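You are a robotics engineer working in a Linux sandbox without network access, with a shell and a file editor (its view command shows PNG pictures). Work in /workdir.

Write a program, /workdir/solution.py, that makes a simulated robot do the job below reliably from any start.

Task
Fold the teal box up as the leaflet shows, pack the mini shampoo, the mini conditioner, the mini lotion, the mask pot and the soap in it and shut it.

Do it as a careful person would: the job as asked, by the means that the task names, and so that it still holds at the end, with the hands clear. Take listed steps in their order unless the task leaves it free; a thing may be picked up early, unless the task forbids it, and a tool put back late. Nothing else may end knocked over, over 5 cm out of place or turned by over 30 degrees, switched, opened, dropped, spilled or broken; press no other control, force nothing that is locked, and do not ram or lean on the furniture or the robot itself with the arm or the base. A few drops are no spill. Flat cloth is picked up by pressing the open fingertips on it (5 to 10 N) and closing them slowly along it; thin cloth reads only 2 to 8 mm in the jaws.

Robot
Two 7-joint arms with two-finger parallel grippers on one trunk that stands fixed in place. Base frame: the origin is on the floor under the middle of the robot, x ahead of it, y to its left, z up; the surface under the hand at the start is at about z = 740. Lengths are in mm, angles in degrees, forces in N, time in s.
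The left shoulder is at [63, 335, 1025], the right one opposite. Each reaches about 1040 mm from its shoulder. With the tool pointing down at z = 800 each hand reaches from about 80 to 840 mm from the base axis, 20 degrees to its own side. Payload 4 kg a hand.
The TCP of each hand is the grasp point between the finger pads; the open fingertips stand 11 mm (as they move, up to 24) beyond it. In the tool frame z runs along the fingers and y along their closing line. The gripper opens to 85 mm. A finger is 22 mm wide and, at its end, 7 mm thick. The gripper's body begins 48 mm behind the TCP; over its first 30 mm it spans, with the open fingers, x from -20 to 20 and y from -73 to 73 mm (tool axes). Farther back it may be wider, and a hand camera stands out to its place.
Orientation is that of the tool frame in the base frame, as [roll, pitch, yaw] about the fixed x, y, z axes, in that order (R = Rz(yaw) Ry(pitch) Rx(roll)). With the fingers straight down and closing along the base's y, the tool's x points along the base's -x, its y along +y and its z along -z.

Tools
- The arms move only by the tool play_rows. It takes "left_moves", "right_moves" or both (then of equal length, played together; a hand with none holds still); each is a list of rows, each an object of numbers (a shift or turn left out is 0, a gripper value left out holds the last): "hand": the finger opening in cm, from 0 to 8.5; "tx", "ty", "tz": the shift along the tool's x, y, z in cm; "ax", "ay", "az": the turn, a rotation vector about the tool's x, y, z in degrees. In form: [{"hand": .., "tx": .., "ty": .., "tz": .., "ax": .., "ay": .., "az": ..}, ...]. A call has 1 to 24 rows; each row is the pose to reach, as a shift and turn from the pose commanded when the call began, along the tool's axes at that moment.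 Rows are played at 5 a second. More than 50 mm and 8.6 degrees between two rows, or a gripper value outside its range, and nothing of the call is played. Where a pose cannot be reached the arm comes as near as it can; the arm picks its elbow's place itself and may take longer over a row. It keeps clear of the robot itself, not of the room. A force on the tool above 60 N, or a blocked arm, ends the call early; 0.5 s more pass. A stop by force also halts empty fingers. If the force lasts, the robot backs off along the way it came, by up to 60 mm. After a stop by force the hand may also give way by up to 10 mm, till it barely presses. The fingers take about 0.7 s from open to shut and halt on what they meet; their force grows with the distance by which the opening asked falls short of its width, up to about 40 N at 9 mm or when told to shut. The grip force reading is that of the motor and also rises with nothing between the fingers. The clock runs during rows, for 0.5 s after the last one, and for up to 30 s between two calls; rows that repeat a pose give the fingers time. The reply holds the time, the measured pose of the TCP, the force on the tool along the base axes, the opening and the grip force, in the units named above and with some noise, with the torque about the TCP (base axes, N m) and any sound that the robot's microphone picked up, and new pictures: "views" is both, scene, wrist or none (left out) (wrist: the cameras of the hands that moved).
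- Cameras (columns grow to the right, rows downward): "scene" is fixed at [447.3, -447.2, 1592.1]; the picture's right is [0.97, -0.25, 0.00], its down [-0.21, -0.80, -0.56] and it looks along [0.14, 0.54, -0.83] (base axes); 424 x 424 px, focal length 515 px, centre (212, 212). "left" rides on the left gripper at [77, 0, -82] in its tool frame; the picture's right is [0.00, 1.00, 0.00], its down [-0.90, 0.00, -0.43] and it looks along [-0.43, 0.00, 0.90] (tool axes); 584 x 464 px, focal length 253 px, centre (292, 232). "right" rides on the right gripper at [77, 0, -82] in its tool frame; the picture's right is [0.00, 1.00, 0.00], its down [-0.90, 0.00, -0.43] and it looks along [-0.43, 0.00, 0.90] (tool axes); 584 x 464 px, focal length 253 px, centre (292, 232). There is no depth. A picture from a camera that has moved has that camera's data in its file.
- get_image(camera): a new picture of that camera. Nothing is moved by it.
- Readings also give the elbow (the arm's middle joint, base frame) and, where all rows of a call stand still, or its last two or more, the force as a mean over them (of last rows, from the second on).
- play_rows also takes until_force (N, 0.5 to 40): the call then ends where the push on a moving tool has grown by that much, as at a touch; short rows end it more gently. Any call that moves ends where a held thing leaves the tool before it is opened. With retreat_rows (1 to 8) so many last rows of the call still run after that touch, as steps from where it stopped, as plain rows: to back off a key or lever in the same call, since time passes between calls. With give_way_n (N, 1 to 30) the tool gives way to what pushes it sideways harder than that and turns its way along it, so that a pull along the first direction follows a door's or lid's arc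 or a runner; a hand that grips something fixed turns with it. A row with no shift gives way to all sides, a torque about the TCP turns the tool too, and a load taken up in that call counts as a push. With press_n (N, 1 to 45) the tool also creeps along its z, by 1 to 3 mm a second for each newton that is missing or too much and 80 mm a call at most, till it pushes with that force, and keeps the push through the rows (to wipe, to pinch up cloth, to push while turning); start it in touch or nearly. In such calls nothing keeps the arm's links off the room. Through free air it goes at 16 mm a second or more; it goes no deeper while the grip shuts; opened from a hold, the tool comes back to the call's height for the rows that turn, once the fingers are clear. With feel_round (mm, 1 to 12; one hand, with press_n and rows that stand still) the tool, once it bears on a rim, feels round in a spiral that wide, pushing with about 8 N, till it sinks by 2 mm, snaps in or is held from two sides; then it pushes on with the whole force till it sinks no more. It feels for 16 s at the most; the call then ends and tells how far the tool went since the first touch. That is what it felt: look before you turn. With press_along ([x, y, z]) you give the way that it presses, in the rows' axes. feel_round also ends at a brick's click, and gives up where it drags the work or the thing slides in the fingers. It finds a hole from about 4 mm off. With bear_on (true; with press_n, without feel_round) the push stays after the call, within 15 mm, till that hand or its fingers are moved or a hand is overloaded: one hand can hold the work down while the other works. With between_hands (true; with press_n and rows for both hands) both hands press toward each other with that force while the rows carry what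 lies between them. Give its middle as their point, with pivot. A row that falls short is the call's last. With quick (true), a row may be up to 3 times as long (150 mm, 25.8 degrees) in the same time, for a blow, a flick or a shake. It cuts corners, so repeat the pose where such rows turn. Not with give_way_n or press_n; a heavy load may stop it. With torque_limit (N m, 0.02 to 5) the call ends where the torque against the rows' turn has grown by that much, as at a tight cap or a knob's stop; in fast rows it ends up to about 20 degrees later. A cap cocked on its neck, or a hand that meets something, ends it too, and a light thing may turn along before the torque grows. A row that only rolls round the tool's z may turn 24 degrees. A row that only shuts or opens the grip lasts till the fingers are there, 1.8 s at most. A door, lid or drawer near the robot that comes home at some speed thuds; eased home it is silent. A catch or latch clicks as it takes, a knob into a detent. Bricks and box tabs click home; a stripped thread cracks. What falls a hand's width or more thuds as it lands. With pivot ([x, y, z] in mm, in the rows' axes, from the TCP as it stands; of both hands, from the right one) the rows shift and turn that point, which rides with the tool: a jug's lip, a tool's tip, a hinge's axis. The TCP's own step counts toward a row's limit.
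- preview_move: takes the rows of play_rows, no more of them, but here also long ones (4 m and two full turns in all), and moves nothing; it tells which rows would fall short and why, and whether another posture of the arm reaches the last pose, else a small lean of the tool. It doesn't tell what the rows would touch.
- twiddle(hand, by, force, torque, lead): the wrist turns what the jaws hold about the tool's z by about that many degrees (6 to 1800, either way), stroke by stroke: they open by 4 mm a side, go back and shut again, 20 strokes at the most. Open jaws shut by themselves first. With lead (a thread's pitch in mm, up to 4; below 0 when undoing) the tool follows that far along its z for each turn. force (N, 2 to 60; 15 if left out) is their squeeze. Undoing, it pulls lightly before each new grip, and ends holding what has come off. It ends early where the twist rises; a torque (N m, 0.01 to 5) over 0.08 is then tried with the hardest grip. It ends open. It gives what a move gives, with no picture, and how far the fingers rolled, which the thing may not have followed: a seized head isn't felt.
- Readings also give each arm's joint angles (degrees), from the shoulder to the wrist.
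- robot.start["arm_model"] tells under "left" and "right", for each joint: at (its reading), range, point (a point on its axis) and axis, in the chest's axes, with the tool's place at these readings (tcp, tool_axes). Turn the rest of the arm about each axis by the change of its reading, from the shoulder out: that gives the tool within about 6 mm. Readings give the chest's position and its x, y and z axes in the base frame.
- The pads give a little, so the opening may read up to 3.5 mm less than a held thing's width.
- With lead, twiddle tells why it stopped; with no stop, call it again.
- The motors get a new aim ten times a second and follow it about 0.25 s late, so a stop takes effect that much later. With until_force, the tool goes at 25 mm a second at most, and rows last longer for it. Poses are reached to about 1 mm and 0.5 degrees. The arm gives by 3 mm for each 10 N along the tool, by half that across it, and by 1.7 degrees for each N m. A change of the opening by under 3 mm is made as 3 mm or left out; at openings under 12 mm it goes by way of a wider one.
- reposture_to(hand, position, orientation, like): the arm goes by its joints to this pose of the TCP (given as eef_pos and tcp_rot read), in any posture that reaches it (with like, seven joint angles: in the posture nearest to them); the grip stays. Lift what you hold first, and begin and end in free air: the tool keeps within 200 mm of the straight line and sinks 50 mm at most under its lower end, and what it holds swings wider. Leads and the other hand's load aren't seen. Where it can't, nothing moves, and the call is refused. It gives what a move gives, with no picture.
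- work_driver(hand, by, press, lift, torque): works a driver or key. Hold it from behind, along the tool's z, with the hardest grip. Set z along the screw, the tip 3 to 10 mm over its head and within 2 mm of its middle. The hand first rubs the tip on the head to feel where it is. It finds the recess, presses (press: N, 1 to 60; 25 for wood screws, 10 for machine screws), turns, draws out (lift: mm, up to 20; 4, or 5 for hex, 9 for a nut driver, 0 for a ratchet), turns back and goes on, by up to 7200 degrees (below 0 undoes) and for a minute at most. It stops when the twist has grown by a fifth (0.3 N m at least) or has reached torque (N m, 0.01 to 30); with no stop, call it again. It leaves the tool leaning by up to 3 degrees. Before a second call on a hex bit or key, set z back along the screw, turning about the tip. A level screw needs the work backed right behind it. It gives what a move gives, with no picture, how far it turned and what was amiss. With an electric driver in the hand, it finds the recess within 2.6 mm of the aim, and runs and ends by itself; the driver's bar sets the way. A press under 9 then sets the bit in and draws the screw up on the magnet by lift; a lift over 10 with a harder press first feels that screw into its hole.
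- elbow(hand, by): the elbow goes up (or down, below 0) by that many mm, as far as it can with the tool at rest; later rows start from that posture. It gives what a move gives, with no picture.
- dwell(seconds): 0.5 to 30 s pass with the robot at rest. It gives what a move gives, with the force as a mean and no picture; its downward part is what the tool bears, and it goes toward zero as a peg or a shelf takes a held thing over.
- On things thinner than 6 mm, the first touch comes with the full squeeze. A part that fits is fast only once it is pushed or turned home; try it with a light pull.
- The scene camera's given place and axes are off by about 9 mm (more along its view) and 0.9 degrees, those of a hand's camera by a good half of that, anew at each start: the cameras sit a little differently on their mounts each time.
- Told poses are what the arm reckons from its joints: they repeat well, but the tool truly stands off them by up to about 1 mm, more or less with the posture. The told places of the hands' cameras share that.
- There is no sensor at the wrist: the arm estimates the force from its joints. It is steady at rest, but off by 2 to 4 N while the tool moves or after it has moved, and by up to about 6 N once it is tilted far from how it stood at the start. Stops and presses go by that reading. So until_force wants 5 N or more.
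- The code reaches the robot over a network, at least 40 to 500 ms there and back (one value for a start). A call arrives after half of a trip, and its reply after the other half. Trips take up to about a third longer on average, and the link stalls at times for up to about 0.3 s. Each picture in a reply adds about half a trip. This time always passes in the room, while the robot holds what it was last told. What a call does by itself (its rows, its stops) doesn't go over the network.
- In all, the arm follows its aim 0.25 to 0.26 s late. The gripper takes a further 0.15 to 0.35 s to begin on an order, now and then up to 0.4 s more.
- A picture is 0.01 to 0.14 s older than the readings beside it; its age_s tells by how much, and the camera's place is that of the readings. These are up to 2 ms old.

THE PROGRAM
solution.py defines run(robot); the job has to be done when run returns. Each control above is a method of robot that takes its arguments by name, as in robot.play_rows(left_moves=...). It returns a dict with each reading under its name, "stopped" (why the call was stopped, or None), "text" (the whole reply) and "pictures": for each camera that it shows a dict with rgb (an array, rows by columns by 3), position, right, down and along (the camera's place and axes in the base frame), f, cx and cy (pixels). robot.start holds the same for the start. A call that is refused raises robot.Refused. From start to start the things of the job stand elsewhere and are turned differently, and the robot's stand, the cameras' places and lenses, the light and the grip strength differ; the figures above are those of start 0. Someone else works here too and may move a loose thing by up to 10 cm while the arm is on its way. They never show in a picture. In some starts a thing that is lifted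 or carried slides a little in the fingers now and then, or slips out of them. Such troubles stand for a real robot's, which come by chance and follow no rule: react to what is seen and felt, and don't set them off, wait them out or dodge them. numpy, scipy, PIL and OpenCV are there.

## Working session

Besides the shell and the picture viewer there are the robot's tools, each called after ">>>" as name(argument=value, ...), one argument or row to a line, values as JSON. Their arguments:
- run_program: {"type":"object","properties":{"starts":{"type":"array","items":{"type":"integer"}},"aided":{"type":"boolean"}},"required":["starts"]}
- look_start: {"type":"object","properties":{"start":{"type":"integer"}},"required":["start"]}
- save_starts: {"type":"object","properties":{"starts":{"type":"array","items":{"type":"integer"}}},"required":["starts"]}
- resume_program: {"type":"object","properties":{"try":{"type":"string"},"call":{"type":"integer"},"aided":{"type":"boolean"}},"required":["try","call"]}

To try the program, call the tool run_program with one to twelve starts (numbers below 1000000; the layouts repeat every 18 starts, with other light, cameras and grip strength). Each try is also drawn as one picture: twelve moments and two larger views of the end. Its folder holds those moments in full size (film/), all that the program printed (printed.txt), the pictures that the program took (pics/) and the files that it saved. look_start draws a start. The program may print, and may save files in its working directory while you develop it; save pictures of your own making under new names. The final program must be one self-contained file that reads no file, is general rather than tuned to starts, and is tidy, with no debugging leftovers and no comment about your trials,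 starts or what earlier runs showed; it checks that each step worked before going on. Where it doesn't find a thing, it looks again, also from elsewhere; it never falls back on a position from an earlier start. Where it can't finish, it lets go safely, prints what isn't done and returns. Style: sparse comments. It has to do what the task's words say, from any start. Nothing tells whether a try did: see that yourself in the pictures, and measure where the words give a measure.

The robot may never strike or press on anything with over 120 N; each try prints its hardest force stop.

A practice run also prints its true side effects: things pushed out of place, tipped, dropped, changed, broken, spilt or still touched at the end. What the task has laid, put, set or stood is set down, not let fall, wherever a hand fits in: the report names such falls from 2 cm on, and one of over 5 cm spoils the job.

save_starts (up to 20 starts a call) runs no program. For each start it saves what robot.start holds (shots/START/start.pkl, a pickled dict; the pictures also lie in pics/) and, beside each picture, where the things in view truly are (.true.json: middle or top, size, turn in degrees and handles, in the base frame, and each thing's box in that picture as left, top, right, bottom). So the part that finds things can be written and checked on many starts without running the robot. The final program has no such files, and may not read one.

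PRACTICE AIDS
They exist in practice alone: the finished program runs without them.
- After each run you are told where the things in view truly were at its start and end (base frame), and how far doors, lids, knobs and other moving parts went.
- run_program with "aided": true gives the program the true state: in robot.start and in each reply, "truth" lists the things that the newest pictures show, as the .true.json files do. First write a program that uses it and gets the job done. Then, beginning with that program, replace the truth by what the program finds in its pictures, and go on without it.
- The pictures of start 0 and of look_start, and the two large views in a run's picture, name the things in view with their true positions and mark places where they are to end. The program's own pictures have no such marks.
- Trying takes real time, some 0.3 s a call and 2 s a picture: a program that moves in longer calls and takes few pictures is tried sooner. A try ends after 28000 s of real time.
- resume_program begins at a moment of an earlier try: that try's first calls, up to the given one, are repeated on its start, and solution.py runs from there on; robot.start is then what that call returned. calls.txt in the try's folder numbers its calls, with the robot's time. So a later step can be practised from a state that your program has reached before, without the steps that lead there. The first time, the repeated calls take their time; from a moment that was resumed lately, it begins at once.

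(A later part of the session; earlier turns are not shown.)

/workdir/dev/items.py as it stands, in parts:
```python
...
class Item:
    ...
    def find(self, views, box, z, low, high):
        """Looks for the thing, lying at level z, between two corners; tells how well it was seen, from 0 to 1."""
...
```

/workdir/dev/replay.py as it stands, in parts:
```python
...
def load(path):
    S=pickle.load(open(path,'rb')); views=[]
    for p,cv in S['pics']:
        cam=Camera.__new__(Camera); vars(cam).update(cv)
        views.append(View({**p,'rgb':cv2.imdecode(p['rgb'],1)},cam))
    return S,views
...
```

```bash
cd /workdir/dev; cat fold.py
```

```text
FINGERTIP = np.array([(sx * 11.0, sy * y, z) for sx in (1, -1) for sy in (1, -1) for y, z in ((6.0, 0.0), (12.4, -7.0))])
HOVER, CARRY, OVER_WALL, OVER_LID = 100.0, 38.0, 75.0, 215.0
SIDE_NAME = {1: "right", -1: "left"}
LOCKED = dict.fromkeys(("front wall", "wall top", "inner wall", "right side", "left side",
                        "right front ear", "left front ear"), 90.0)
# The fingertip's arc under a wall: degrees, push (N), extra height (mm).
INNER_CURL = ((8, 28, 2), (16, 28, 3), (24, 28, 2), (32, 26, 0), (40, 22, -4),
              (50, 18, -6), (60, 14, -7), (70, 11, -8), (80, 8, -8), (90, 6, -8))
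FRONT_CURL = ((8, 24, 2), (16, 24, 2), (24, 22, 2), (32, 18, 1), (40, 15, -3), (50, 12, -7), (60, 10, -12), (70, 9, -16))
# The fingers round the front wall: its angle, their height on it, their lean, their opening.
ROLL = ((45, 62, 45, 44), (53, 52, 45, 44), (60, 44, 45, 44), (75, 42, 42, 44), (87, 39, 30, 44), (88, 38, 20, 44),
        (88, 37, 11, 41), (88, 30, 0, 36), (88, 19, 0, 30), (88, 10, 0, 25), (88, 8, 0, 18))
# A finger behind the lid: the back wall's angle, the lid's angle, its height on the lid, its lean.
WALL_UP = ((35, 3, 110, 55), (48, 5, 80, 55), (62, 5, 50, 55), (76, 3, 22, 50), (89, 0, 8, 50))
WALL_BACK = ((76, 3, 22, 50), (62, 3, 50, 55), (48, 3, 80, 55), (35, 3, 110, 55), (24, 0, 118, 55))
LID_OVER = ((22, 0, 118, 55), (35, 3, 118, 55), (45, 6, 118, 50), (55, 15, 118, 45), (65, 20, 105, 45), (78, 22, 90, 45),
            (88, 28, 75, 45), (90, 40, 65, 45), (90, 50, 62, 48), (90, 60, 62, 50), (90, 67, 62, 50))
# The fingers on the lid's corner: how far the lid stands open, the flap's angle, the place on the flap.
TUCK = ((23, 65, 20), (22, 75, 22), (21, 85, 23), (21, 95, 24), (21, 106, 24), (21, 118, 24),
        (18, 122, 23), (15, 120, 21), (12, 116, 17))


def against(point, normal, R):
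    """Where the tip of the shut fingers is when they touch a face at `point`."""
    corners = FINGERTIP @ R.T
    depth = corners @ normal
    weight = np.exp(-(depth - depth.min()) / 2.0)
    corner = weight @ corners / weight.sum()
    return point - corner - normal * (depth.min() - corner @ normal)


def free_edge(name, along=0.0):
    """A point of the edge that lies opposite a panel's crease, the way out to it, and the panel's length."""
    _, crease, out, outline = PANELS[name]
    length = 48.0 if name == "inner wall" else max((np.array(outline) - crease) @ out)
    out = np.array([*out, 0.0])
    return np.array([*crease, 0.0]) + out * length + np.abs(out[[1, 0, 2]]) * along, out, length


def flap_tip(box, name, R, along=0.0, overlap=18.0):
    """The fingertip's place for pushing a panel over by its edge."""
    turn, shift = box.placings()[name]
    edge, out, _ = free_edge(name, along)
    edge, out, normal = turn @ edge + shift, turn @ out, -turn[:, 2]
    if normal[2] < 0:
        tip = edge + unit(normal * [1, 1, 0]) * (12.4 + 1.5 * out[2]) - UP * overlap
    else:
        tip = against(edge - out * (overlap - 7.0) - normal * 0.5, normal, R)
    tip[2] = max(tip[2], box["z"] + 4.0)
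    return tip


def ear_tip(box, name, R):
    """The fingertip's place for pushing an ear round, low down and near its end."""
    turn, shift = box.placings()[name]
    _, crease, out, _ = PANELS[name]
    normal = -unit(turn[:, 2] * [1, 1, 0])
    tip = turn @ [crease[0], crease[1] + out[1] * 48, 0] + shift + normal * (1.5 - (FINGERTIP @ R.T @ normal).min())
    tip[2] = box["z"] + 10.0
    return tip


def sweep(start, end, step):
    return np.linspace(start, end, int(abs(end - start) // step) + 2)


def tries(count, done, complaint):
    """Counts attempts until `done` holds."""
    for attempt in range(count):
        if done():
            return
        yield attempt
    if not done():
        raise Trouble(complaint)


class Bench:
    """The box on the table and the two hands: `fore` works at the box's front, `aft` at its lid."""

    def __init__(self, robot):
        self.rig = Rig(robot)
        self.items = wanted_items()
        self.box = flat_blank(0.0, 0.0, 0.0, TABLE_HEIGHT)
        self.table = self.fore = self.aft = self.holder = None
        self.least_match = 0.42
        self.lookouts = cycle((290, 360, 240, 325))

    @property
    def front(self):
        return self.box.way(0, -1)

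    @property
    def back(self):
        return self.box.way(0, 1)

    @property
    def near(self):
        """The sign of the box's x on the side toward the robot."""
        return 1 if self.box.way(1, 0)[0] < 0 else -1

    @property
    def far(self):
        return self.box.way(-self.near, 0)

    @property
    def headroom(self):
        return OVER_LID if self.box["back wall"] > 10 else HOVER

    def own(self, hand):
        return self.front if hand is self.fore else self.back

    def level(self, height):
        return self.box["z"] + height

    def loose_creases(self):
        return [name for name in CREASES if name not in LOCKED or self.box["wall top"] < 80]

    def refit(self, views, ranges):
        """Fits the box to the pictures, searching the named creases over their ranges; tells whether it matches."""
        box = self.box
        place = dict(x=2.0, y=2.0, yaw=0.8) if self.holder else dict(x=5.0, y=5.0, yaw=2.0)
        fit(box, views, place, (8, 4) if self.holder else (12, 6, 3), doubtful=ranges)
        for name, (low, high) in ranges.items():
            scan(box, views, name, low, high)
        folded = {name: 4.0 if name in ranges else 1.5 for name in self.loose_creases() if name in ranges or abs(box[name]) > 3}
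        found, expected = fit(box, views, {**place, **folded}, (7, 4, 4))
        return found >= 8 and found >= (0.3 if self.holder else self.least_match) * expected

    def search(self, views, ranges):
        """Finds the box wherever it is now."""
        box, before = self.box, Carton(self.box)
        search_box(box, views, before["yaw"] + np.arange(-45, 46, 3))
        box.update(min(descend(box, views), descend(before, views), key=itemgetter(0))[1])
        if not self.refit(views, ranges):
            box.update(before)
            raise Lost("the box is not to be seen")

    def look(self, ranges=None):
        """Looks at the box from the hands that are up."""
        box, before = self.box, Carton(self.box)
        raised = [hand for hand in self.rig.hands if hand.tip()[2] > self.level(65)]
        if not self.refit(self.rig.views(*raised), ranges or {}):
            box.update(before)
            raise Lost("the box does not look as expected")
        if self.holder and np.linalg.norm(box.at(0, 0) - before.at(0, 0)) > 15:
            raise Lost("the box has moved")

    def keep_track(self):
        try:
            self.look()
        except Lost:
            self.search(self.rig.views(), {})

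    def withdraw(self, hand, height=130, y=None):
        """Takes a hand up and over to its own end of the box."""
        y = y or (-190 if hand is self.fore else 210)
        height = max(height, self.headroom * (hand is self.aft))
        hand.travel(self.box.at(0, y, height), upright(self.own(hand)), self.level(height), gap=0)

    def hold(self, hand, x, y):
        """Presses the box down with one hand, which leans away to leave room for the other."""
        if self.holder is hand:
            return
        if hand is self.fore:
            self.withdraw(self.aft, y=max(210, y + 155))
        else:
            self.withdraw(self.fore)
        R = leaning(self.own(hand), 32, self.own(hand))
        hand.travel(self.box.at(x, y, 75), R, self.level(100), gap=0)
        self.look()
        hand.settle(self.box.at(x, y, 22))
        self.press(hand, x, y, 7, (42,))
        if not 4 < self.box.local(hand.tip())[2] < 12:
            raise Lost("the holding hand did not come down on the card")

    def press(self, hand, x, y, height, forces, lean=(0, 0, 0)):
        hand.unloaded = hand.read("force")
        hand.go(self.box.at(x, y, height), step=8)
        self.holder = hand
        for force in forces:
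            hand.bear(force, lean)

    def let_go(self):
        hand, self.holder = self.holder, None
        if hand:
            hand.ease_off()


class Folder(Bench):
    """Folds the blank, crease by crease. Card springs back to about 0.58 of the angle it was bent to."""

    def brace(self, out):
        """The holder presses harder and leans against the push that is to come."""
        self.holder.bear(44, out * 13)

    def prise(self, hand, name, along, attempt):
        """Lifts a flat panel's edge by the friction of a fingertip pressed against it; tells whether the edge came along."""
        edge, out, length = free_edge(name, along)
        edge, out = self.box.at(*edge), self.box.way(*out)
        on_table = (edge + out * 12)[0] > self.table.edge + 6
        low = UP * (-2.5 - 2.0 * max(out[0], 0) if on_table else (-0.7, 0.3, -1.7)[attempt % 3])
        self.brace(out)
        hand.move([(edge + out * 16 + 60 * UP, None), (edge + out * 16 + 12 * UP, None)])
        unloaded = hand.read("force")
        hand.move([(edge + out * 14 + low, None), (edge + out * 6 + low, None)], step=6)
        if not on_table:
            hand.shift(UP * np.clip((edge + low - hand.tip())[2], -2, 2))
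        push = dict(press_n=min(24 + attempt, 28), press_along=hand.along(-out))
        hand.wait(4, **push)
        start = hand.aimed_tip()
        arc = [(start + length * (out * (np.cos(t) - 1) + UP * np.sin(t)), None) for t in np.radians(sweep(3, 50, 3.5))]
        lifted = not hand.move(arc, **push) and np.linalg.norm(hand.read("force") - unloaded) > 9
        hand.shift(out * 42, step=10)
        return lifted

    def bend(self, hand, name, upto, along=0.0, overlap=18.0):
        """Pushes a lifted panel over to `upto` degrees, lets the crease set, and eases it back."""
        R, rest = hand.aim[1], self.box[name]
        tip = lambda angle: flap_tip(self.box.but({name: angle}), name, R, along, overlap)
        out = self.box.way(*PANELS[name][2])
        start = tip(rest) + out * 10
        hand.move([(np.r_[start[:2], hand.aimed_tip()[2]], None), (None, None), (start, None)], step=30)
        hand.move([(tip(angle), None) for angle in sweep(rest, upto, 8)], step=10)
        self.rig.dwell(3)
        back = [tip(angle) for angle in sweep(upto, 0.45 * upto, 10)[1:]]
        hand.move([(point, None) for point in back + [back[-1] + out * 8]], step=12)
        self.box[name] = 0.57 * upto

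    def inspect(self, hand, spot, ranges=None):
        """Lifts the working hand to a place over the box and looks."""
        camera = max((self.front, self.back, self.far), key=lambda way: way @ hand.aim[1][:, 0])
        hand.travel(self.box.at(*spot), upright(camera), self.level(spot[2]), gap=0)
        self.look(ranges)

    def fold_flap(self, hand, name, spot, upto, least, along=(0, 0), ears=()):
        """Prises a panel up and bends it until it stays at `least` degrees or more."""
        box = self.box
        self.inspect(hand, spot, {name: (0, 120)} if box[name] else {})
        lifted = box[name] > 45
        for attempt in tries(8, lambda: box[name] >= least, f"the {name} does not stay up"):
            if lifted:
                self.holder.bear(40)
                self.bend(hand, name, upto, along[1])
                upto = min(upto + 4, 174)
                box.update(dict.fromkeys(ears, -30.0))
                self.inspect(hand, spot, {name: (0, 120), **dict.fromkeys(ears[:1], (-64, 12))})
                lifted = box[name] > 45
            else:
                lifted = self.prise(hand, name, along[0], attempt)
                box.update({name: 28.0 * lifted, **dict.fromkeys(ears, 0.0)})
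                self.inspect(hand, spot, {name: (16, 64)} if lifted else {})

    def fold_ear(self, hand, name, spot):
        box = self.box
        self.inspect(hand, spot, {name: (-64, 12 if box[name] < 12 else 120)})
        for attempt in tries(3, lambda: box[name] >= 82, f"the {name} does not stay in"):
            tip = lambda angle: ear_tip(box.but({name: angle}), name, hand.aim[1])
            first, upto = max(box[name] - 22, -64), 158 + 3 * attempt
            hand.move([(tip(first) + 80 * UP, None), (None, None), (tip(first), None)], step=25)
            hand.move([(tip(angle), None) for angle in sweep(first, upto, 10)], step=12)
            self.rig.dwell(3)
            hand.move([(tip(angle), None) for angle in sweep(upto, 66, 12)[1:]] + [(None, None)])
            box[name] = 90.0
            self.inspect(hand, spot, {name: (-48, 120)})

    def sides(self):
        self.hold(self.aft, 0, 0)
        for s, upto in ((self.near, 165), (-self.near, 171)):
            side = SIDE_NAME[s]
            self.fore.go(self.box.at(s * 70, -110, 130))
            ears = f"{side} front ear", f"{side} back ear"
            self.fold_flap(self.fore, f"{side} side", (s * 70, -50, 130), upto, 86, (0, -20), ears)
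        self.let_go()

    def ears(self, end, sign, hand, holder):
        self.hold(holder, 0, -sign * 22)
        for s in (self.near, -self.near):
            hand.go(self.box.at(s * 85, sign * 120, 130))
            self.fold_ear(hand, f"{SIDE_NAME[s]} {end} ear", (s * 85, sign * 60, 130))

    def back_ears(self):
        self.ears("back", 1, self.aft, self.fore)
        self.let_go()

    def front_ears(self):
        self.ears("front", -1, self.fore, self.aft)

    def curl(self, hand, edge, radius, path):
        """Presses on the front end of the card and lifts it along an arc, easing the push as it rises."""
        out, force = self.front, path[0][1]
        self.brace(out)
        hand.move([(edge + out * 22 + 90 * UP, None), (edge + out * 22 + 12 * UP, None)], step=35)
        hand.move([(edge + out * 20 - 2.5 * UP, None), (edge + out * 11 - 2.5 * UP, None)], step=6)
        hand.wait(6, press_n=force, press_along=hand.along(-out))
        angle, push, rise = np.array(path, float).T[..., None]
        inward = radius * (1 - np.cos(np.radians(angle))) + (push - force) / 1.8
        arc = hand.aimed_tip() - out * inward + UP * (radius * np.sin(np.radians(angle)) + rise)
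        hand.move([(point, None) for point in arc], step=3.0)
        hand.shift(out * 50, step=10)

    def inner_wall(self):
        hand, box, spot = self.fore, self.box, (self.near * 40, -150, 120)
        self.hold(self.aft, 0, 22)
        hand.travel(box.at(*spot), upright(self.far), self.level(120), gap=0)
        self.look({"inner wall": (0, 120)} if box["inner wall"] else {})
        for _ in tries(4, lambda: box["inner wall"] > 12, "the inner wall does not come off the table"):
            self.curl(hand, box.at(0, -182.5), 48.2, INNER_CURL)
            box["inner wall"] = 45.0
            self.inspect(hand, spot, {"inner wall": (0, 90)})
        for attempt in tries(3, lambda: box["inner wall"] > 66, "the inner wall does not stay bent"):
            self.bend(hand, "inner wall", 144 + 5 * attempt, overlap=16)
            self.inspect(hand, spot, {"inner wall": (8, 120)})

    def front_wall(self):
        hand, box, spot = self.fore, self.box, (0, -110, 150)
        self.hold(self.aft, 0, 22)
        hand.travel(box.at(*spot), upright(self.front), self.level(150))
        for _ in tries(4, lambda: box["front wall"] > 22, "the front wall does not come off the table"):
            self.curl(hand, box.at(0, -137 - 24 * max(np.cos(np.radians(box["inner wall"])), 0)), 58, FRONT_CURL)
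            box["front wall"] = 35.0
            self.inspect(hand, spot, {"front wall": (0, 70), "inner wall": (40, 110)})
        hand.move([(box.at(0, -155, 120), None), (box.at(0, -155, 32), None)], step=35)
        hand.go(box.at(0, -90, 32), step=8)
        self.rig.dwell(3)
        hand.go(box.at(0, -150, 32), step=12)
        box["front wall"] = 48.0
        self.inspect(hand, spot, {"front wall": (20, 70), "inner wall": (40, 110)})

    def roll(self):
        """One hand closes round the front and inner walls and rolls them together; the other presses the tabs home."""
        fore, aft, box = self.fore, self.aft, self.box
        x = -self.near * 60

        def cage(wall, height, tilt, gap):
            turn, shift = box.but({"front wall": wall}).placings()["front wall"]
            across = self.front * np.cos(np.radians(tilt)) - UP * np.sin(np.radians(tilt))
            return turn @ [x, -76.5 - height, -1.5] + shift - across * gap / 2, leaning(self.front, tilt, self.far)

        for _ in tries(3, lambda: box["front wall"] > 80, "the tabs of the inner wall do not lock"):
            self.hold(aft, 0, 22)
            aft.bear(36)
            fore.travel(box.at(x, -150, 90), cage(*ROLL[0])[1], self.level(120), gap=44)
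            fore.move([(box.at(x, -128, 76), None), (box.at(x, -115, 67), None)], step=10)
            for stage in ROLL:
                fore.move([cage(*stage)], step=8, turn=4, gap=stage[3])
            self.let_go()
            fore.move([(box.at(x, -71, 8), None)] * 4, gap=14)
            self.rig.heard = ""
            self.press_wall(aft, self.near * 72)
            for _ in range(3):
                fore.move([(box.at(x, -73, 7), None)] * 6, gap=0)
                fore.wait(5, gap=14)
                if "click" in self.rig.heard:
                    break
            else:
                self.let_go()
                aft.travel(box.at(self.near * 20, 22, 22), leaning(self.back, 32, self.back), self.level(100))
                self.press(aft, self.near * 20, 22, 7, (42,))
            fore.wait(3, gap=30)
            fore.go(box.at(x, -73, 100), step=20)
            self.let_go()
            box.update(LOCKED)
            self.withdraw(aft)
            self.check_lock()

    def press_wall(self, hand, x):
        """Presses the top of the front wall down, and keeps doing so."""
        box = self.box
        R = leaning(-self.far, 22, self.own(hand))
        hand.travel(box.at(x, -71, 82), R, self.level(90), gap=0)
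        self.press(hand, x, -71, 61, (18, 32, 45), self.back * 3)

    def check_lock(self):
        box = self.box
        self.fore.travel(box.at(0, -70, 150), upright(self.front), self.level(130), gap=0)
        views = self.rig.views()
        sprung = box.but({"front wall": 51.0, "wall top": 29.0, "inner wall": 78.0})
        if sum(view.mismatch(sprung) - view.mismatch(box) for view in views) < 0:
            box.update(sprung)
        if not self.refit(views, {} if box["front wall"] > 80 else {"front wall": (30, 76), "inner wall": (40, 110)}):
            raise Lost("the box does not look as expected")

    def lid_flaps(self):
        hand = self.aft
        self.hold(self.fore, 0, 175)
        for s in (self.near, -self.near):
            hand.go(self.box.at(s * 70, 290, 130))
            self.fold_flap(hand, f"{SIDE_NAME[s]} lid wing", (s * 70, 235, 130), 161, 86, (-3, 15))
        spot = (self.near * 40, 300, 120)
        hand.go(self.box.at(*spot))
        hand.travel(self.box.at(*spot), upright(self.far), self.level(120))
        self.fold_flap(hand, "lid flap", spot, 112, 54)
        hand.go(self.box.at(0, 330, 130))
        self.let_go()

    def back_wall(self):
        """Swings the lid and the back wall up by a wing, then pushes the wall against the ears."""
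        hand, box, s = self.aft, self.box, -self.near
        self.hold(self.fore, -s * 25, 22)
        for _ in tries(3, lambda: box["back wall"] > 12, "the back wall does not come up"):
            self.inspect(hand, (s * 50, 220, 150))
            turn, shift = box.placings()[f"{SIDE_NAME[s]} lid wing"]
            grip, R = turn @ [s * 128, 176, 0] + shift, leaning(self.back, 48, self.front)
            hand.travel(grip - R[:, 2] * 60, R, self.level(130), gap=30)
            hand.go(grip, step=15)
            hand.move([(grip, None)] * 3, gap=0)
            hinge, axis = box.at(0, 76.5, 1.5), box.way(1, 0)
            swung = lambda angle: (hinge + rot(axis, angle) @ (grip - hinge), rot(axis, angle) @ R)
            hand.move([swung(angle) for angle in sweep(4, 72, 4.5)])
            self.rig.dwell(2)
            hand.move([swung(angle) for angle in sweep(68, 32, 5)])
            hand.wait(3, gap=30)
            hand.shift(-hand.aim[1][:, 2] * 60 + 20 * UP)
            box["back wall"] = 25.0
            hand.travel(box.at(0, 200, 210), upright(self.back), self.level(210), gap=0)
            self.look({"back wall": (0, 50)})
        self.push_lid(((box["back wall"], 0, 118, 55), *WALL_UP))
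        self.rig.dwell(3)
        hand.move([self.behind_lid(*stage) for stage in WALL_BACK], step=15)
        hand.shift(self.back * 70)
        box["back wall"] = 38.0
        hand.travel(box.at(0, 200, 230), upright(self.back), self.level(230))
        self.let_go()
        self.withdraw(self.fore)
        self.look({"back wall": (10, 60), "lid": (-10, 20)})

    def behind_lid(self, wall, lid, height, tilt):
        R = leaning(self.back, tilt, self.back)
        turn, shift = self.box.but({"back wall": wall, "lid": lid}).placings()["lid"]
        return against(turn @ [0, 127.5 + height, -1.5] + shift, -turn[:, 2], R), R

    def push_lid(self, stages):
        """Gets a finger under the lid from behind and pushes it through the stages."""
        hand = self.aft
        wall, lid, height, tilt = stages[0]
        tip, R = self.behind_lid(wall - 5, lid, height, tilt)
        tip[2] = max(tip[2], self.level(34))
        hand.travel(tip + self.back * 75, R, self.level(210), gap=0)
        hand.move([(tip, R)] + [self.behind_lid(*stage) for stage in stages], step=12)
```

```bash
cd /workdir/dev; cat faults2.py cfg.py x13.py go.sh mk.sh; cat dbg.py
```

```text
_Job = Job

class Job(_Job):
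    def stow(self, hand, item, offset, wanted):
        done = self.__dict__.setdefault("dropped", [])
        if item.name in done:
            return _Job.stow(self, hand, item, offset, wanted)
        done.append(item.name)
        rng = np.random.default_rng(int(abs(self.rig.last["time"]) * 1000) + SEED)
        goal = upright(self.far); offset = goal @ hand.aim[1].T @ offset
        first, second, *others = self.way_in(hand, wanted)
        hand.go(first, step=12)
        hand.move(hand.crossing(second, goal, 0) + [(stop, None) for stop in others], step=25)
        a, b = hand.aimed_tip(), self.box.at(*wanted, OVER_WALL - 5) - offset
        line = np.linspace(a, b, 200); at = np.argmax(self.within(line[:, :2], (-116, -72), (116, 74)))
        d = rng.uniform(-15, 35)
        p = line[at] - unit(b - a) * d
        hand.go(p, step=25)
        log("   !! FAULT drop", item.name, fmt(self.box.local(p)), "d=%.0f" % d)
        hand.holding = False
        hand.go(p + unit(b - a) * 50, step=25, gap=item.width + 14); hand.holding = True
        hand.wait(4, gap=12); hand.wait(4, gap=12)
        raise Trouble("no slip")
    def draw_clear(self, hand, item, points):
        log("   !! DRAW", item.name, fmt(self.from_box(item.xy)), "clearance %.0f" % self.clearance(item, points))
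        _Job.draw_clear(self, hand, item, points)
    def after_slip(self, hand, item):
        _Job.after_slip(self, hand, item)
        t = self.rig.robot.T.get(item.name)
        log("   !! LIES", item.name, fmt(self.box.local(t["centre"])), "tilt", t.get("tilt", 0))
FIRST, LAST, FROM, SEED = 'survey', 'shut', '', 0
from replay import *
import random
random.seed(0)
paths=[p for p in sorted(glob.glob('/workdir/runs/06[357]*/looks/*find.pkl'))]
out=[]; ims=[]
for p in paths:
    S=pickle.load(open(p,'rb'))
    if S['what'][0]!='mask pot' or 'mask pot' not in S['T']: continue
    out.append(p)
print(len(out)); random.shuffle(out)
for p in out[:40]:
    S,views=load(p); t=S['T']['mask pot']; c=np.array(t['centre'],float); v=views[0]
    top=c[2]+10
    def at(r,img): 
        pts=np.c_[c[:2]+circle(r),np.full(24,top)]
        return np.nanmedian(sample(img.astype(np.float32),v.project(pts)[None]))
    print(p[14:30],'t%3d'%t.get('tilt',0),'z%d'%c[2],'h%3.0f'%(v.pose()[0][2]-740),*['| %5.2f %5.2f %5.2f'%(at(r,v.light),at(r,v.tint.real),at(r,v.tint.imag)) for r in (13,20,34)])
    plan=Plan(c[:2]-45,c[:2]+45,0.6); ims.append(np.clip(np.nan_to_num(plan.layer(v,v.rgb,top))*180,0,255).astype(np.uint8)[:150,:150])
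cv2.imwrite('/workdir/pics/v.png',np.vstack([np.hstack(ims[k:k+10]) for k in range(0,40,10)])[...,::-1])
#!/bin/bash
# go.sh FIRST LAST [run folder]
cd /workdir/dev
echo "FIRST, LAST, FROM = '$1', '$2', '$3'" > cfg.py
./mk.sh kin.py rig.py carton.py see.py items.py fold.py job.py dbg.py cfg.py
[ -n "$3" ] && grep "===== $1" ../runs/$3/log.txt
true
#!/bin/bash
cd /workdir/dev; cat "$@" > ../solution.py; python3 -m py_compile ../solution.py


import sys, pickle, os, time, traceback
np.set_printoptions(precision=0, suppress=True, linewidth=250)
_LOG = open("log.txt", "w")
def log(*a): print(*a, file=_LOG, flush=True)
SHORT = {k: "".join(w[0] for w in k.split()) for k in PANELS}
def fmt(v): return "(" + ",".join("%.0f" % x for x in v) + ")"

class Spy:
    """Counts and logs the calls."""
    def __init__(self, robot, count=0):
        self._r, self.start, self.Refused, self.count, self.job, self.T, self.shown = robot, robot.start, robot.Refused, count, None, {}, {}
        self.T.update({t["name"]: t for t in robot.start.get("truth", [])})
    def __getattr__(self, name):
        f = getattr(self._r, name)
        def call(**kw):
            self.count += 1
            try:
                r = f(**kw)
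            except self.Refused as e:
                log(self.count, name, "REFUSED", str(e)[:200]); raise
            self.T.update({t["name"]: t for t in r.get("truth", [])})
            self.note(name, kw, r)
            return r
        return call
    def true_box(self):
        b = self.T.get("teal box")
        if not b: return None
        box = flat_blank(*b["centre"][:2], b["yaw"], 740.0)
        box.update({k[9:]: v["now"] for k, v in self.T.items() if "now" in v and k.startswith("teal box ")})
        return box
    def changes(self):
        out, tb = [], self.true_box()
        if tb is None: return ""
        now = {SHORT.get(k, k): v for k, v in tb.items()}; now["tilt"] = self.T["teal box"].get("tilt", 0)
            if abs(v - self.shown.get(k, 0)) >= 1.5:
                self.shown[k] = v; out.append("%s=%.0f" % (k, v))
        for k, v in self.T.items():
            if not k.startswith("teal") and "centre" in v:
                c = np.array(v["centre"] + [v.get("tilt", 0)])
                if k in self.shown and np.abs(c - self.shown[k]).max() >= 3: out.append(k.split()[-1] + fmt(c))
                if k not in self.shown or np.abs(c - self.shown[k]).max() >= 3: self.shown[k] = c
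        return " ".join(out)
    def note(self, name, kw, r):
        if name == "get_image": return
        fr = [f for f in traceback.extract_stack()[:-2] if f.name not in ("send", "play", "move", "go", "shift", "wait", "<lambda>", "<module>", "run", "dwell", "call", "<listcomp>") and f.filename.endswith("solution.py")]
        s = "%d t%.0f %s" % (self.count, r["time"], ">".join(f.name for f in fr[-2:]) + ":%d" % fr[-1].lineno if fr else "")
        box = self.job.box
        for h in self.job.rig.hands:
            if h.name + "_moves" in kw or kw.get("hand") == h.name or np.linalg.norm(r[h.name + "_force"]) > 7:
                R = Rotation.from_euler("xyz", r[h.name + "_tcp_rot"], degrees=True).as_matrix()
                gap = r[h.name + "_finger_gap"]
                s += " %s%s" % (h.name[0].upper() if h.name + "_moves" in kw else h.name[0], fmt(box.local(np.array(r[h.name + "_eef_pos"]) + R[:, 2] * tip_length(max(gap, 0)))))
                F = rot(UP, box["yaw"]).T @ r[h.name + "_force"]
                if np.linalg.norm(F) > 4.5: s += "F" + fmt(F)
                if gap > 3: s += "g%.0f" % gap
                m = h.chain.margin(np.array(r[h.name + "_joint angles"]))
                if m.min() < 4: s += " LIMIT%d" % m.argmin()
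                if m.min() < 20 and (h.name + "_moves" in kw or kw.get("hand") == h.name): s += " q" + fmt(r[h.name + "_joint angles"])
        if r.get("stopped"): s += " STOP:" + str(r["stopped"])[:70]
        if r.get("heard"): s += " HEARD:" + str(r["heard"])[:70]
        extra = [l for l in r["text"].split("\n") if not l.startswith(("stops so", "left_", "right_", "time", "chest", "left joints", "right joints", "taken", "stopped", "heard"))]
        log(s, self.changes(), *[e[:110] for e in extra])

_fit, SUPPORT = fit, [0, 0]
def fit(*a, **k):
    SUPPORT[:] = _fit(*a, **k); return tuple(SUPPORT)

def spy_on_vision(spy):
    refit, find, init = Bench.refit, Item.find, View.__init__
    os.makedirs("looks", exist_ok=True)
    def init2(self, picture, camera):
        init(self, picture, camera); self.picture = picture
    View.__init__ = init2
    def keep(kind, views, box, what):
        pics = [({**v.picture, "rgb": cv2.imencode(".jpg", np.asarray(v.picture["rgb"]), [cv2.IMWRITE_JPEG_QUALITY, 97, cv2.IMWRITE_JPEG_SAMPLING_FACTOR, cv2.IMWRITE_JPEG_SAMPLING_FACTOR_444])[1]}, vars(v.camera)) for v in views]
        tb = spy.true_box(); path = "looks/%04d_%s.pkl" % (spy.count, kind)
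        if not os.path.exists(path): pickle.dump(dict(pics=pics, box=box, what=what, true=tb and dict(tb), T=spy.T), open(path, "wb"))
    def refit2(self, views, ranges):
        keep("refit", views, dict(self.box), ranges)
        t0 = time.time(); ok = refit(self, views, ranges); tb = spy.true_box(); b = self.box
        s = "   %d" % spy.count + " SEE %s %d/%d %.1fs" % ("ok" if ok else "BAD", *SUPPORT, time.time() - t0)
        if tb:
            s += " err" + fmt([b["x"] - tb["x"], b["y"] - tb["y"], wrap(b["yaw"] - tb["yaw"])])
            s += " " + " ".join("%s=%.0f/%.0f" % (SHORT[k], b[k], tb[k]) for k in list(PANELS)[1:] if k in ranges or abs(b[k] - tb[k]) > 4)
        else:
            s += " at" + fmt([b["x"], b["y"], b["yaw"]]) + " " + " ".join("%s=%.0f" % (SHORT[k], b[k]) for k in ranges)
        log(s, spy.changes()); return ok
    def find2(self, views, box, z, low, high):
        if len(views) < 3: keep("find", views, dict(box), (self.name, z, low, high))
        score = find(self, views, box, z, low, high); t = spy.T.get(self.name)
        s = "   %d" % spy.count + " FIND %s %.2f" % (self.name, score)
        if self.xy is not None:
            s += " at" + fmt([*self.xy, self.yaw])
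            if t: s += " err" + fmt([*(self.xy - t["centre"][:2]), (self.yaw - t["yaw"] - 90 * bool(self.cap) + self.period / 2) % self.period - self.period / 2])
        log(s); return score
    Bench.refit, Item.find = refit2, find2
    def made(self, *a): log("   !!", type(self).__name__, *a)
    Trouble.__init__ = made

def save(job, spy, tag):
    hands = {h.name: {k: v for k, v in vars(h).items() if k not in ("rig", "camera", "chain")} | {"camera": vars(h.camera)} for h in job.rig.hands}
    table = {k: v for k, v in vars(job.table).items() if k != "plan"}
    rest = {k: v for k, v in vars(job).items() if k not in ("rig", "table", "items", "box", "fore", "aft", "holder")}
    pickle.dump(dict(count=spy.count, hands=hands, table=table, items=[vars(i) for i in job.items], box=dict(job.box), fore=job.fore.name, holder=job.holder and job.holder.name, rest=rest,
                     start={k: v for k, v in spy.first.items() if k != "pictures"}, last={k: v for k, v in job.rig.last.items() if k != "pictures"}, T=spy.T), open(f"state_{tag}.pkl", "wb"))

def restore(robot, path):
    S = pickle.load(open(path, "rb"))
    spy = Spy(robot, S["count"]); spy.start = spy.first = S["start"]; spy.T = S["T"]
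    job = Job(spy); job.rig.last = S["last"]
    vars(job).update(S["rest"])
    for h in job.rig.hands:
        cam = Camera.__new__(Camera); vars(cam).update(S["hands"][h.name].pop("camera")); vars(h).update(S["hands"][h.name]); h.camera = cam
    job.table = Table.__new__(Table); vars(job.table).update(S["table"]); job.table.plan = Plan((0, -900), (1200, 900), 4.0)
    for i, v in zip(job.items, S["items"]): i.xy, i.yaw, i.packed = v["xy"], v["yaw"], v.get("packed", False)
    job.box.update(S["box"])
    job.fore, job.aft = job.rig.hands if S["fore"] == "left" else job.rig.hands[::-1]
    job.holder = S.get("holder") and getattr(job.rig, S["holder"])
    return spy, job

STEPS = "survey make_room sides back_ears front_ears inner_wall front_wall roll lid_flaps back_wall pack shut".split()

def run(robot):
    global FIRST, FROM
    if FIRST == "auto":
        import glob
        for path in sorted(glob.glob(f"/workdir/runs/{FROM}*/state_*.pkl")):
            last = pickle.load(open(path, "rb"))["last"]
            if np.abs(np.array(last["left_joint angles"] + last["right_joint angles"]) - (robot.start["left_joint angles"] + robot.start["right_joint angles"])).max() < 0.25 and abs(last["time"] - robot.start["time"]) < 3:
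                FIRST, FROM = path.split("state_")[1][:-4], path.split("/")[-2]
                break
    steps = STEPS[STEPS.index(FIRST):STEPS.index(LAST) + 1]
    if FIRST == "survey":
        spy = Spy(robot); spy.first = robot.start; job = Job(spy)
    else:
        spy, job = restore(robot, f"/workdir/runs/{FROM}/state_{FIRST}.pkl")
    spy.job = job; spy_on_vision(spy)
    try:
        for step in steps:
            if step != "survey": save(job, spy, step)
            log("=====", step, "after call", spy.count)
            job.attempt(getattr(job, step))
            if step == "survey": log("   box", fmt([job.box["x"], job.box["y"], job.box["yaw"]]), "edge", job.table.edge, "goal", fmt(list(job.work_place()[k] for k in ("x", "y", "yaw"))))
        save(job, spy, (STEPS + ["end"])[STEPS.index(LAST) + 1])
        log("===== DONE", spy.count, job.rig.last["time"])
    except Exception as e:
        log("===== FAILED", spy.count, "".join(traceback.format_exception(e)[-4:]))
    for c in ("left", "right", "scene"): spy.get_image(camera=c)
    spy.shown = {}; log("END", spy.changes())

def resync(job, holder=None):
    spy = job.rig.robot
    job.rig.dwell(0.5)
    for h in job.rig.hands:
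        h.aim = h.pose(); h.opening = float(h.read("finger_gap")) if h.read("finger_gap") > 3 else 0.0
        job.rig.picture(h)
    spy.get_image(camera="scene")
    job.box.update(spy.true_box()); job.holder = holder
```

```bash
cd /workdir/runs; for f in 06[0-7]*/log.txt; do awk -v f=$f '/===== make_room/{exit} /FIND mask pot/{printf "%s ", $5}' $f; done; echo; echo all pot finds:; cat 06[357]*/log.txt | grep "FIND mask pot" | awk '{printf "%.1f\n",$5}' | sort -n | uniq -c; cat ../dev/replay.py ../dev/off.py; ls 067_start2/looks | head -80 | tr '\n' ' '; grep -n "FIND mask pot" 067_start2/log.txt 067_start3/log.txt
```

```text
1.24 0.89 0.91 0.62 0.80 0.57 0.84 0.84 0.90 0.52 0.67 0.90 0.70 0.73 0.75 0.91 0.75 0.73 0.93 0.62 0.80 0.78 0.58 0.84 0.73 0.92 0.74 0.92 0.67 0.78 0.92 0.59 0.80 0.78 0.60 0.73 0.52 0.92 
all pot finds:
      5 0.0
     62 0.1
     35 0.2
      1 0.3
     18 0.5
     14 0.6
     13 0.7
     18 0.8
     20 0.9
     11 1.0
     18 1.1
     35 1.2
     25 1.3
      3 1.4
      2 1.6
      2 1.7
      3 1.8
from off import *
def load(path):
    S=pickle.load(open(path,'rb')); views=[]
    for p,cv in S['pics']:
        cam=Camera.__new__(Camera); vars(cam).update(cv)
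        views.append(View({**p,'rgb':cv2.imdecode(p['rgb'],1)},cam))
    return S,views
def draw(view,*boxes):
    im=np.clip(view.rgb*200,0,255).astype(np.uint8); im[np.isnan(view.teal),2]=150
    for box,col in zip(boxes,((255,0,0),(255,255,0))):
        r=(view.render(box)>0.5).astype(np.uint8)
        im[cv2.morphologyEx(r,cv2.MORPH_GRADIENT,np.ones((2,2),np.uint8))>0]=col
    return im
if __name__=='__main__':
    ims=[]
    for a in sys.argv[1:]:
        run,n=a.split(':'); S,views=load(glob.glob('/workdir/runs/%s/looks/%04d_*.pkl'%(run,int(n)))[0])
        ims+=[draw(v,Carton(S['true'] or S['box'])) for v in views[:2]]
    while len(ims)%min(3,len(ims)): ims.append(ims[0]*0)
    n=min(3,len(ims)); cv2.imwrite('/workdir/pics/v.png',np.vstack([np.hstack(ims[k:k+n]) for k in range(0,len(ims),n)])[...,::-1])
import json,glob,sys,time,pickle,os
for f in "kin.py rig.py carton.py see.py items.py fold.py job.py".split(): exec(open('/workdir/dev/'+f).read())
np.set_printoptions(precision=0, suppress=True, linewidth=200)
def pic(path):
    j=json.load(open(path[:-3]+'json')); j['rgb']=cv2.imread(path)[...,::-1].copy(); return j
def survey(d):
    files=[f for f in sorted(glob.glob(d+'/pics/*.png')) if '000_' not in f and 'scene' not in f][:14]
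    P={h:[pic(f) for f in files if h in os.path.basename(f)] for h in ('left','right')}
    cams={h:Camera(P[h]) for h in P}
    views=[View(p,cams[h]) for h in P for p in P[h]]
    box=flat_blank(0,0,0,740.); search_box(box,views,np.arange(0,360,3))
    fit(box,views,dict(x=20,y=20,yaw=5),(16,10,6,3,2,2),list(cams.values()))
    its=wanted_items(); sc=[it.find(views,box,740,(150,-700),(900,700)) for it in its]
    return views,box,its,sc
if __name__=='__main__':
    mos=[]
    for d in sys.argv[1:]:
        views,box,its,sc=survey(d); tb=Table(views,box,its); plan=tb.plan
        print(d,[round(box[k]) for k in ('x','y','yaw')],np.array(sc)*100,tb.edge)
        im=np.clip(plan.mean(views,[v.rgb for v in views],740)*190,0,255).astype(np.uint8); im[tb.taken,0]=255; im[~tb.taken&~tb.bare,2]=160
        im=im[::-1,::-1].copy(); cv2.putText(im,'%s %d'%(d.split('start')[-1],tb.edge),(0,280),0,.6,(255,255,0)); mos.append(im)
    while len(mos)%min(4,len(mos)): mos.append(mos[0]*0)
    n=min(4,len(mos)); cv2.imwrite('/workdir/pics/v.png',np.vstack([np.hstack(mos[k:k+n]) for k in range(0,len(mos),n)])[...,::-1])
0029_find.pkl 0042_find.pkl 0054_find.pkl 0068_refit.pkl 0072_refit.pkl 0077_refit.pkl 0085_refit.pkl 0096_refit.pkl 0106_refit.pkl 0109_refit.pkl 0121_refit.pkl 0132_refit.pkl 0140_refit.pkl 0147_refit.pkl 0156_refit.pkl 0162_refit.pkl 0165_refit.pkl 0171_refit.pkl 0176_refit.pkl 0183_refit.pkl 0189_refit.pkl 0192_refit.pkl 0198_refit.pkl 0200_refit.pkl 0211_refit.pkl 0217_refit.pkl 0228_refit.pkl 0234_refit.pkl 0276_refit.pkl 0280_refit.pkl 0290_refit.pkl 0301_refit.pkl 0311_refit.pkl 0314_refit.pkl 0326_refit.pkl 0335_refit.pkl 0340_refit.pkl 0350_refit.pkl 0359_refit.pkl 0365_refit.pkl 0371_refit.pkl 0383_refit.pkl 0394_refit.pkl 0398_find.pkl 0410_find.pkl 0414_find.pkl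 0420_refit.pkl 0423_find.pkl 0432_refit.pkl 0439_find.pkl 0443_find.pkl 0455_find.pkl 0460_find.pkl 0470_refit.pkl 0479_find.pkl 0483_find.pkl 0495_find.pkl 0498_find.pkl 0509_refit.pkl 0516_find.pkl 0521_find.pkl 0533_find.pkl 0537_find.pkl 0542_find.pkl 0577_refit.pkl 0579_find.pkl 0584_find.pkl 0618_refit.pkl 0621_find.pkl 0628_find.pkl 0661_refit.pkl 0663_find.pkl 0668_find.pkl 067_start2/log.txt:17:   26 FIND mask pot 0.73 at(588,471,0) err(3,1,0)
067_start2/log.txt:524:   521 FIND mask pot 1.02 at(584,471,0) err(-1,1,0)
067_start2/log.txt:538:   533 FIND mask pot 0.05 at(450,128,0) err(-3,-176,0)
067_start2/log.txt:543:   537 FIND mask pot 0.12 at(450,128,0) err(-3,-176,0)
067_start2/log.txt:547:   542 FIND mask pot 0.18
067_start2/log.txt:549:   545 FIND mask pot 0.16
067_start2/log.txt:551:   548 FIND mask pot 0.17
067_start2/log.txt:553:   551 FIND mask pot 0.16
067_start2/log.txt:555:   554 FIND mask pot 0.16
067_start2/log.txt:557:   557 FIND mask pot 0.15
067_start2/log.txt:579:   584 FIND mask pot 0.17
067_start2/log.txt:581:   587 FIND mask pot 0.15
067_start2/log.txt:583:   590 FIND mask pot 0.15
067_start2/log.txt:585:   593 FIND mask pot 0.15
067_start2/log.txt:587:   596 FIND mask pot 0.16
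067_start2/log.txt:589:   599 FIND mask pot 0.15
067_start2/log.txt:613:   628 FIND mask pot 0.16
067_start2/log.txt:615:   631 FIND mask pot 0.14
067_start2/log.txt:617:   634 FIND mask pot 0.16
067_start2/log.txt:619:   637 FIND mask pot 0.15
067_start2/log.txt:621:   640 FIND mask pot 0.16
067_start2/log.txt:623:   643 FIND mask pot 0.15
067_start2/log.txt:643:   668 FIND mask pot 0.18
067_start2/log.txt:645:   671 FIND mask pot 0.17
067_start2/log.txt:647:   674 FIND mask pot 0.16
067_start2/log.txt:649:   677 FIND mask pot 0.15
067_start2/log.txt:651:   680 FIND mask pot 0.16
067_start2/log.txt:653:   683 FIND mask pot 0.15
067_start3/log.txt:17:   26 FIND mask pot 0.52 at(377,289,0) err(-1,0,0)
067_start3/log.txt:23:   29 FIND mask pot 1.10 at(376,291,0) err(-2,2,0)
067_start3/log.txt:533:   529 FIND mask pot 1.11 at(364,340,0) err(-3,2,0)
067_start3/log.txt:549:   543 FIND mask pot 0.52 at(467,112,0) err(-3,1,0)
067_start3/log.txt:553:   546 FIND mask pot 0.25 at(467,112,0) err(-3,1,0)
067_start3/log.txt:557:   551 FIND mask pot 0.25
067_start3/log.txt:559:   554 FIND mask pot 0.13
067_start3/log.txt:561:   557 FIND mask pot 0.18
067_start3/log.txt:563:   560 FIND mask pot 0.18
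067_start3/log.txt:565:   563 FIND mask pot 0.15
067_start3/log.txt:567:   566 FIND mask pot 0.10
067_start3/log.txt:591:   595 FIND mask pot 0.23
067_start3/log.txt:593:   598 FIND mask pot 0.09
067_start3/log.txt:595:   601 FIND mask pot 0.15
067_start3/log.txt:597:   604 FIND mask pot 0.15
067_start3/log.txt:599:   607 FIND mask pot 0.13
067_start3/log.txt:601:   610 FIND mask pot 0.08
067_start3/log.txt:625:   639 FIND mask pot 0.25
067_start3/log.txt:627:   642 FIND mask pot 0.09
067_start3/log.txt:629:   645 FIND mask pot 0.17
067_start3/log.txt:631:   648 FIND mask pot 0.18
067_start3/log.txt:633:   651 FIND mask pot 0.15
067_start3/log.txt:635:   654 FIND mask pot 0.09
067_start3/log.txt:659:   683 FIND mask pot 0.24
067_start3/log.txt:661:   686 FIND mask pot 0.13
067_start3/log.txt:663:   689 FIND mask pot 0.18
067_start3/log.txt:665:   692 FIND mask pot 0.18
067_start3/log.txt:667:   695 FIND mask pot 0.15
067_start3/log.txt:669:   698 FIND mask pot 0.09
```

```bash
cd /workdir; ls pics | head -50; ls runs/067_start2 runs/067_start2/pics | head -60; df -h /workdir | tail -1; nproc
```

```text
a.png
blank.npy
items.npy
lay0.png
lay1.png
s0big.png
scenes0.png
scenes1.png
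v.png
runs/067_start2:
calls.txt
film
film.png
log.txt
looks
pics
printed.txt
solution.py
state_back_ears.pkl
state_back_wall.pkl
state_front_ears.pkl
state_front_wall.pkl
state_inner_wall.pkl
state_lid_flaps.pkl
state_make_room.pkl
state_pack.pkl
state_roll.pkl
state_sides.pkl

runs/067_start2/pics:
000_left.json
000_left.png
000_right.json
000_right.png
000_scene.json
000_scene.png
005_left.json
005_left.png
006_right.json
006_right.png
008_left.json
008_left.png
009_right.json
009_right.png
012_left.json
012_left.png
013_right.json
013_right.png
015_left.json
015_left.png
016_right.json
016_right.png
019_left.json
019_left.png
020_right.json
020_right.png
022_left.json
022_left.png
023_right.json
023_right.png
026_left.json
026_left.png
027_right.json
027_right.png
035_left.json
035_left.png
051_right.json
051_right.png
066_right.json
/dev/vda        252G  5.7G   76G   7% /
2
```

```bash
cd /workdir/dev; cat > x14.py <<'EOF'
# data set for the pot detector: (views, box, z, low, high, truth)
from replay import *
import re
data=[]
for p in sorted(glob.glob('/workdir/runs/06[357]*/looks/*find.pkl')):
    S=pickle.load(open(p,'rb'))
    if 'mask pot' not in S['T']: continue
    t=S['T']['mask pot']; c=np.array(t['centre'],float); name,z,low,high=S['what']
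    inside = z>741
    if name!='mask pot' and not inside: continue
    data.append(dict(kind='close' if high[0]-low[0]<300 else 'seek1',path=p,truth=c,tilt=t.get('tilt',0),z=z,low=low,high=high))
print(len(data))
from collections import Counter
print(Counter((d['kind'],d['z']>741) for d in data))
pickle.dump(data,open('/tmp/potdata.pkl','wb'))
EOF
python3 x14.py; ls ../runs/067_start2/pics | sed -n '/^5[2-9]/p' | tr '\n' ' '; cat ../runs/067_start2/pics/543_left.json | head -30; sed -n 525,560p ../runs/067_start2/log.txt | cut -c1-200
```

```text
305
Counter({('close', True): 196, ('close', False): 93, ('seek1', False): 16})
520_left.json 520_left.png 521_right.json 521_right.png 530_right.json 530_right.png 534_right.json 534_right.png 546_right.json 546_right.png 550_right.json 550_right.png 560_left.json 560_left.png 561_right.json 561_right.png 568_right.json 568_right.png 573_left.json 573_left.png 586_left.json 586_left.png 590_left.json 590_left.png 594_left.json 594_left.png 595_right.json 595_right.png 597_left.json 597_left.png 598_right.json 598_right.png 522 t863 pick>travel:231 L(-147,-396,100)g63 
523 t865 pack_one>pick:1406 L(-147,-396,34)g63 
524 t866 pick>touch:247 L(-147,-395,6)g63 
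525 t868 pack_one>pick:1408 L(-147,-396,3)g43 
526 t870 pack_one>stow:1923 L(-147,-396,40)g43 pot(586,470,788,0)
527 t873 pack_one>stow:1924 L(-11,-136,76)g43 pot(452,211,824,0)
528 t874 pack_one>stow:1929 L(-11,-103,75)g43 pot(453,178,823,0)
   !! FAULT drop mask pot (-12,-102,74) d=30
529 t875 pack_one>stow:1932 L(-11,-53,71)g57 pot(453,304,751,0)
530 t877 pack_one>stow:1933 L(-11,-53,67)g12 
   !! Slipped a thing slipped out of the fingers
531 t879 after_slip>after_slip:1466 L(-11,-52,129)g12 
532 t881 after_slip>after_slip:1467 L(-11,-52,136)g70 
   533 FIND mask pot 0.05 at(450,128,0) err(-3,-176,0)
   !! LIES mask pot (-15,-229,11) tilt 0
534 t882 rest>travel:231 R(2,416,220) 
535 t883 travel>settle:197 R(3,414,220) 
536 t887 approach>travel:231 L(-10,-53,215)g70 
   537 FIND mask pot 0.12 at(450,128,0) err(-3,-176,0)
538 t890 rest>travel:231 L(-2,-265,220) 
539 t891 rest>travel:231 R(3,414,220) 
540 t893 seek>together:1256 L(-31,-215,325) R(-27,365,325) 
   542 FIND mask pot 0.18
543 t896 seek>together:1256 L(-31,-215,325) R(-27,365,325) 
   545 FIND mask pot 0.16
546 t899 seek>together:1256 L(-31,-215,325) R(-27,365,325) 
   548 FIND mask pot 0.17
549 t901 seek>together:1256 L(-31,-215,326) R(-27,365,325) 
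   551 FIND mask pot 0.16
552 t905 seek>together:1256 L(-31,-215,325) R(-27,365,325) 
   554 FIND mask pot 0.16
555 t908 seek>together:1256 L(-31,-215,326) R(-27,365,325) 
   557 FIND mask pot 0.15
558 t912 rest>travel:231 L(-2,-265,219) 
559 t915 rest>travel:231 R(4,414,219) 
560 t916 travel>settle:197 R(3,415,220) cat: ../runs/067_start2/pics/543_left.json: No such file or directory
```

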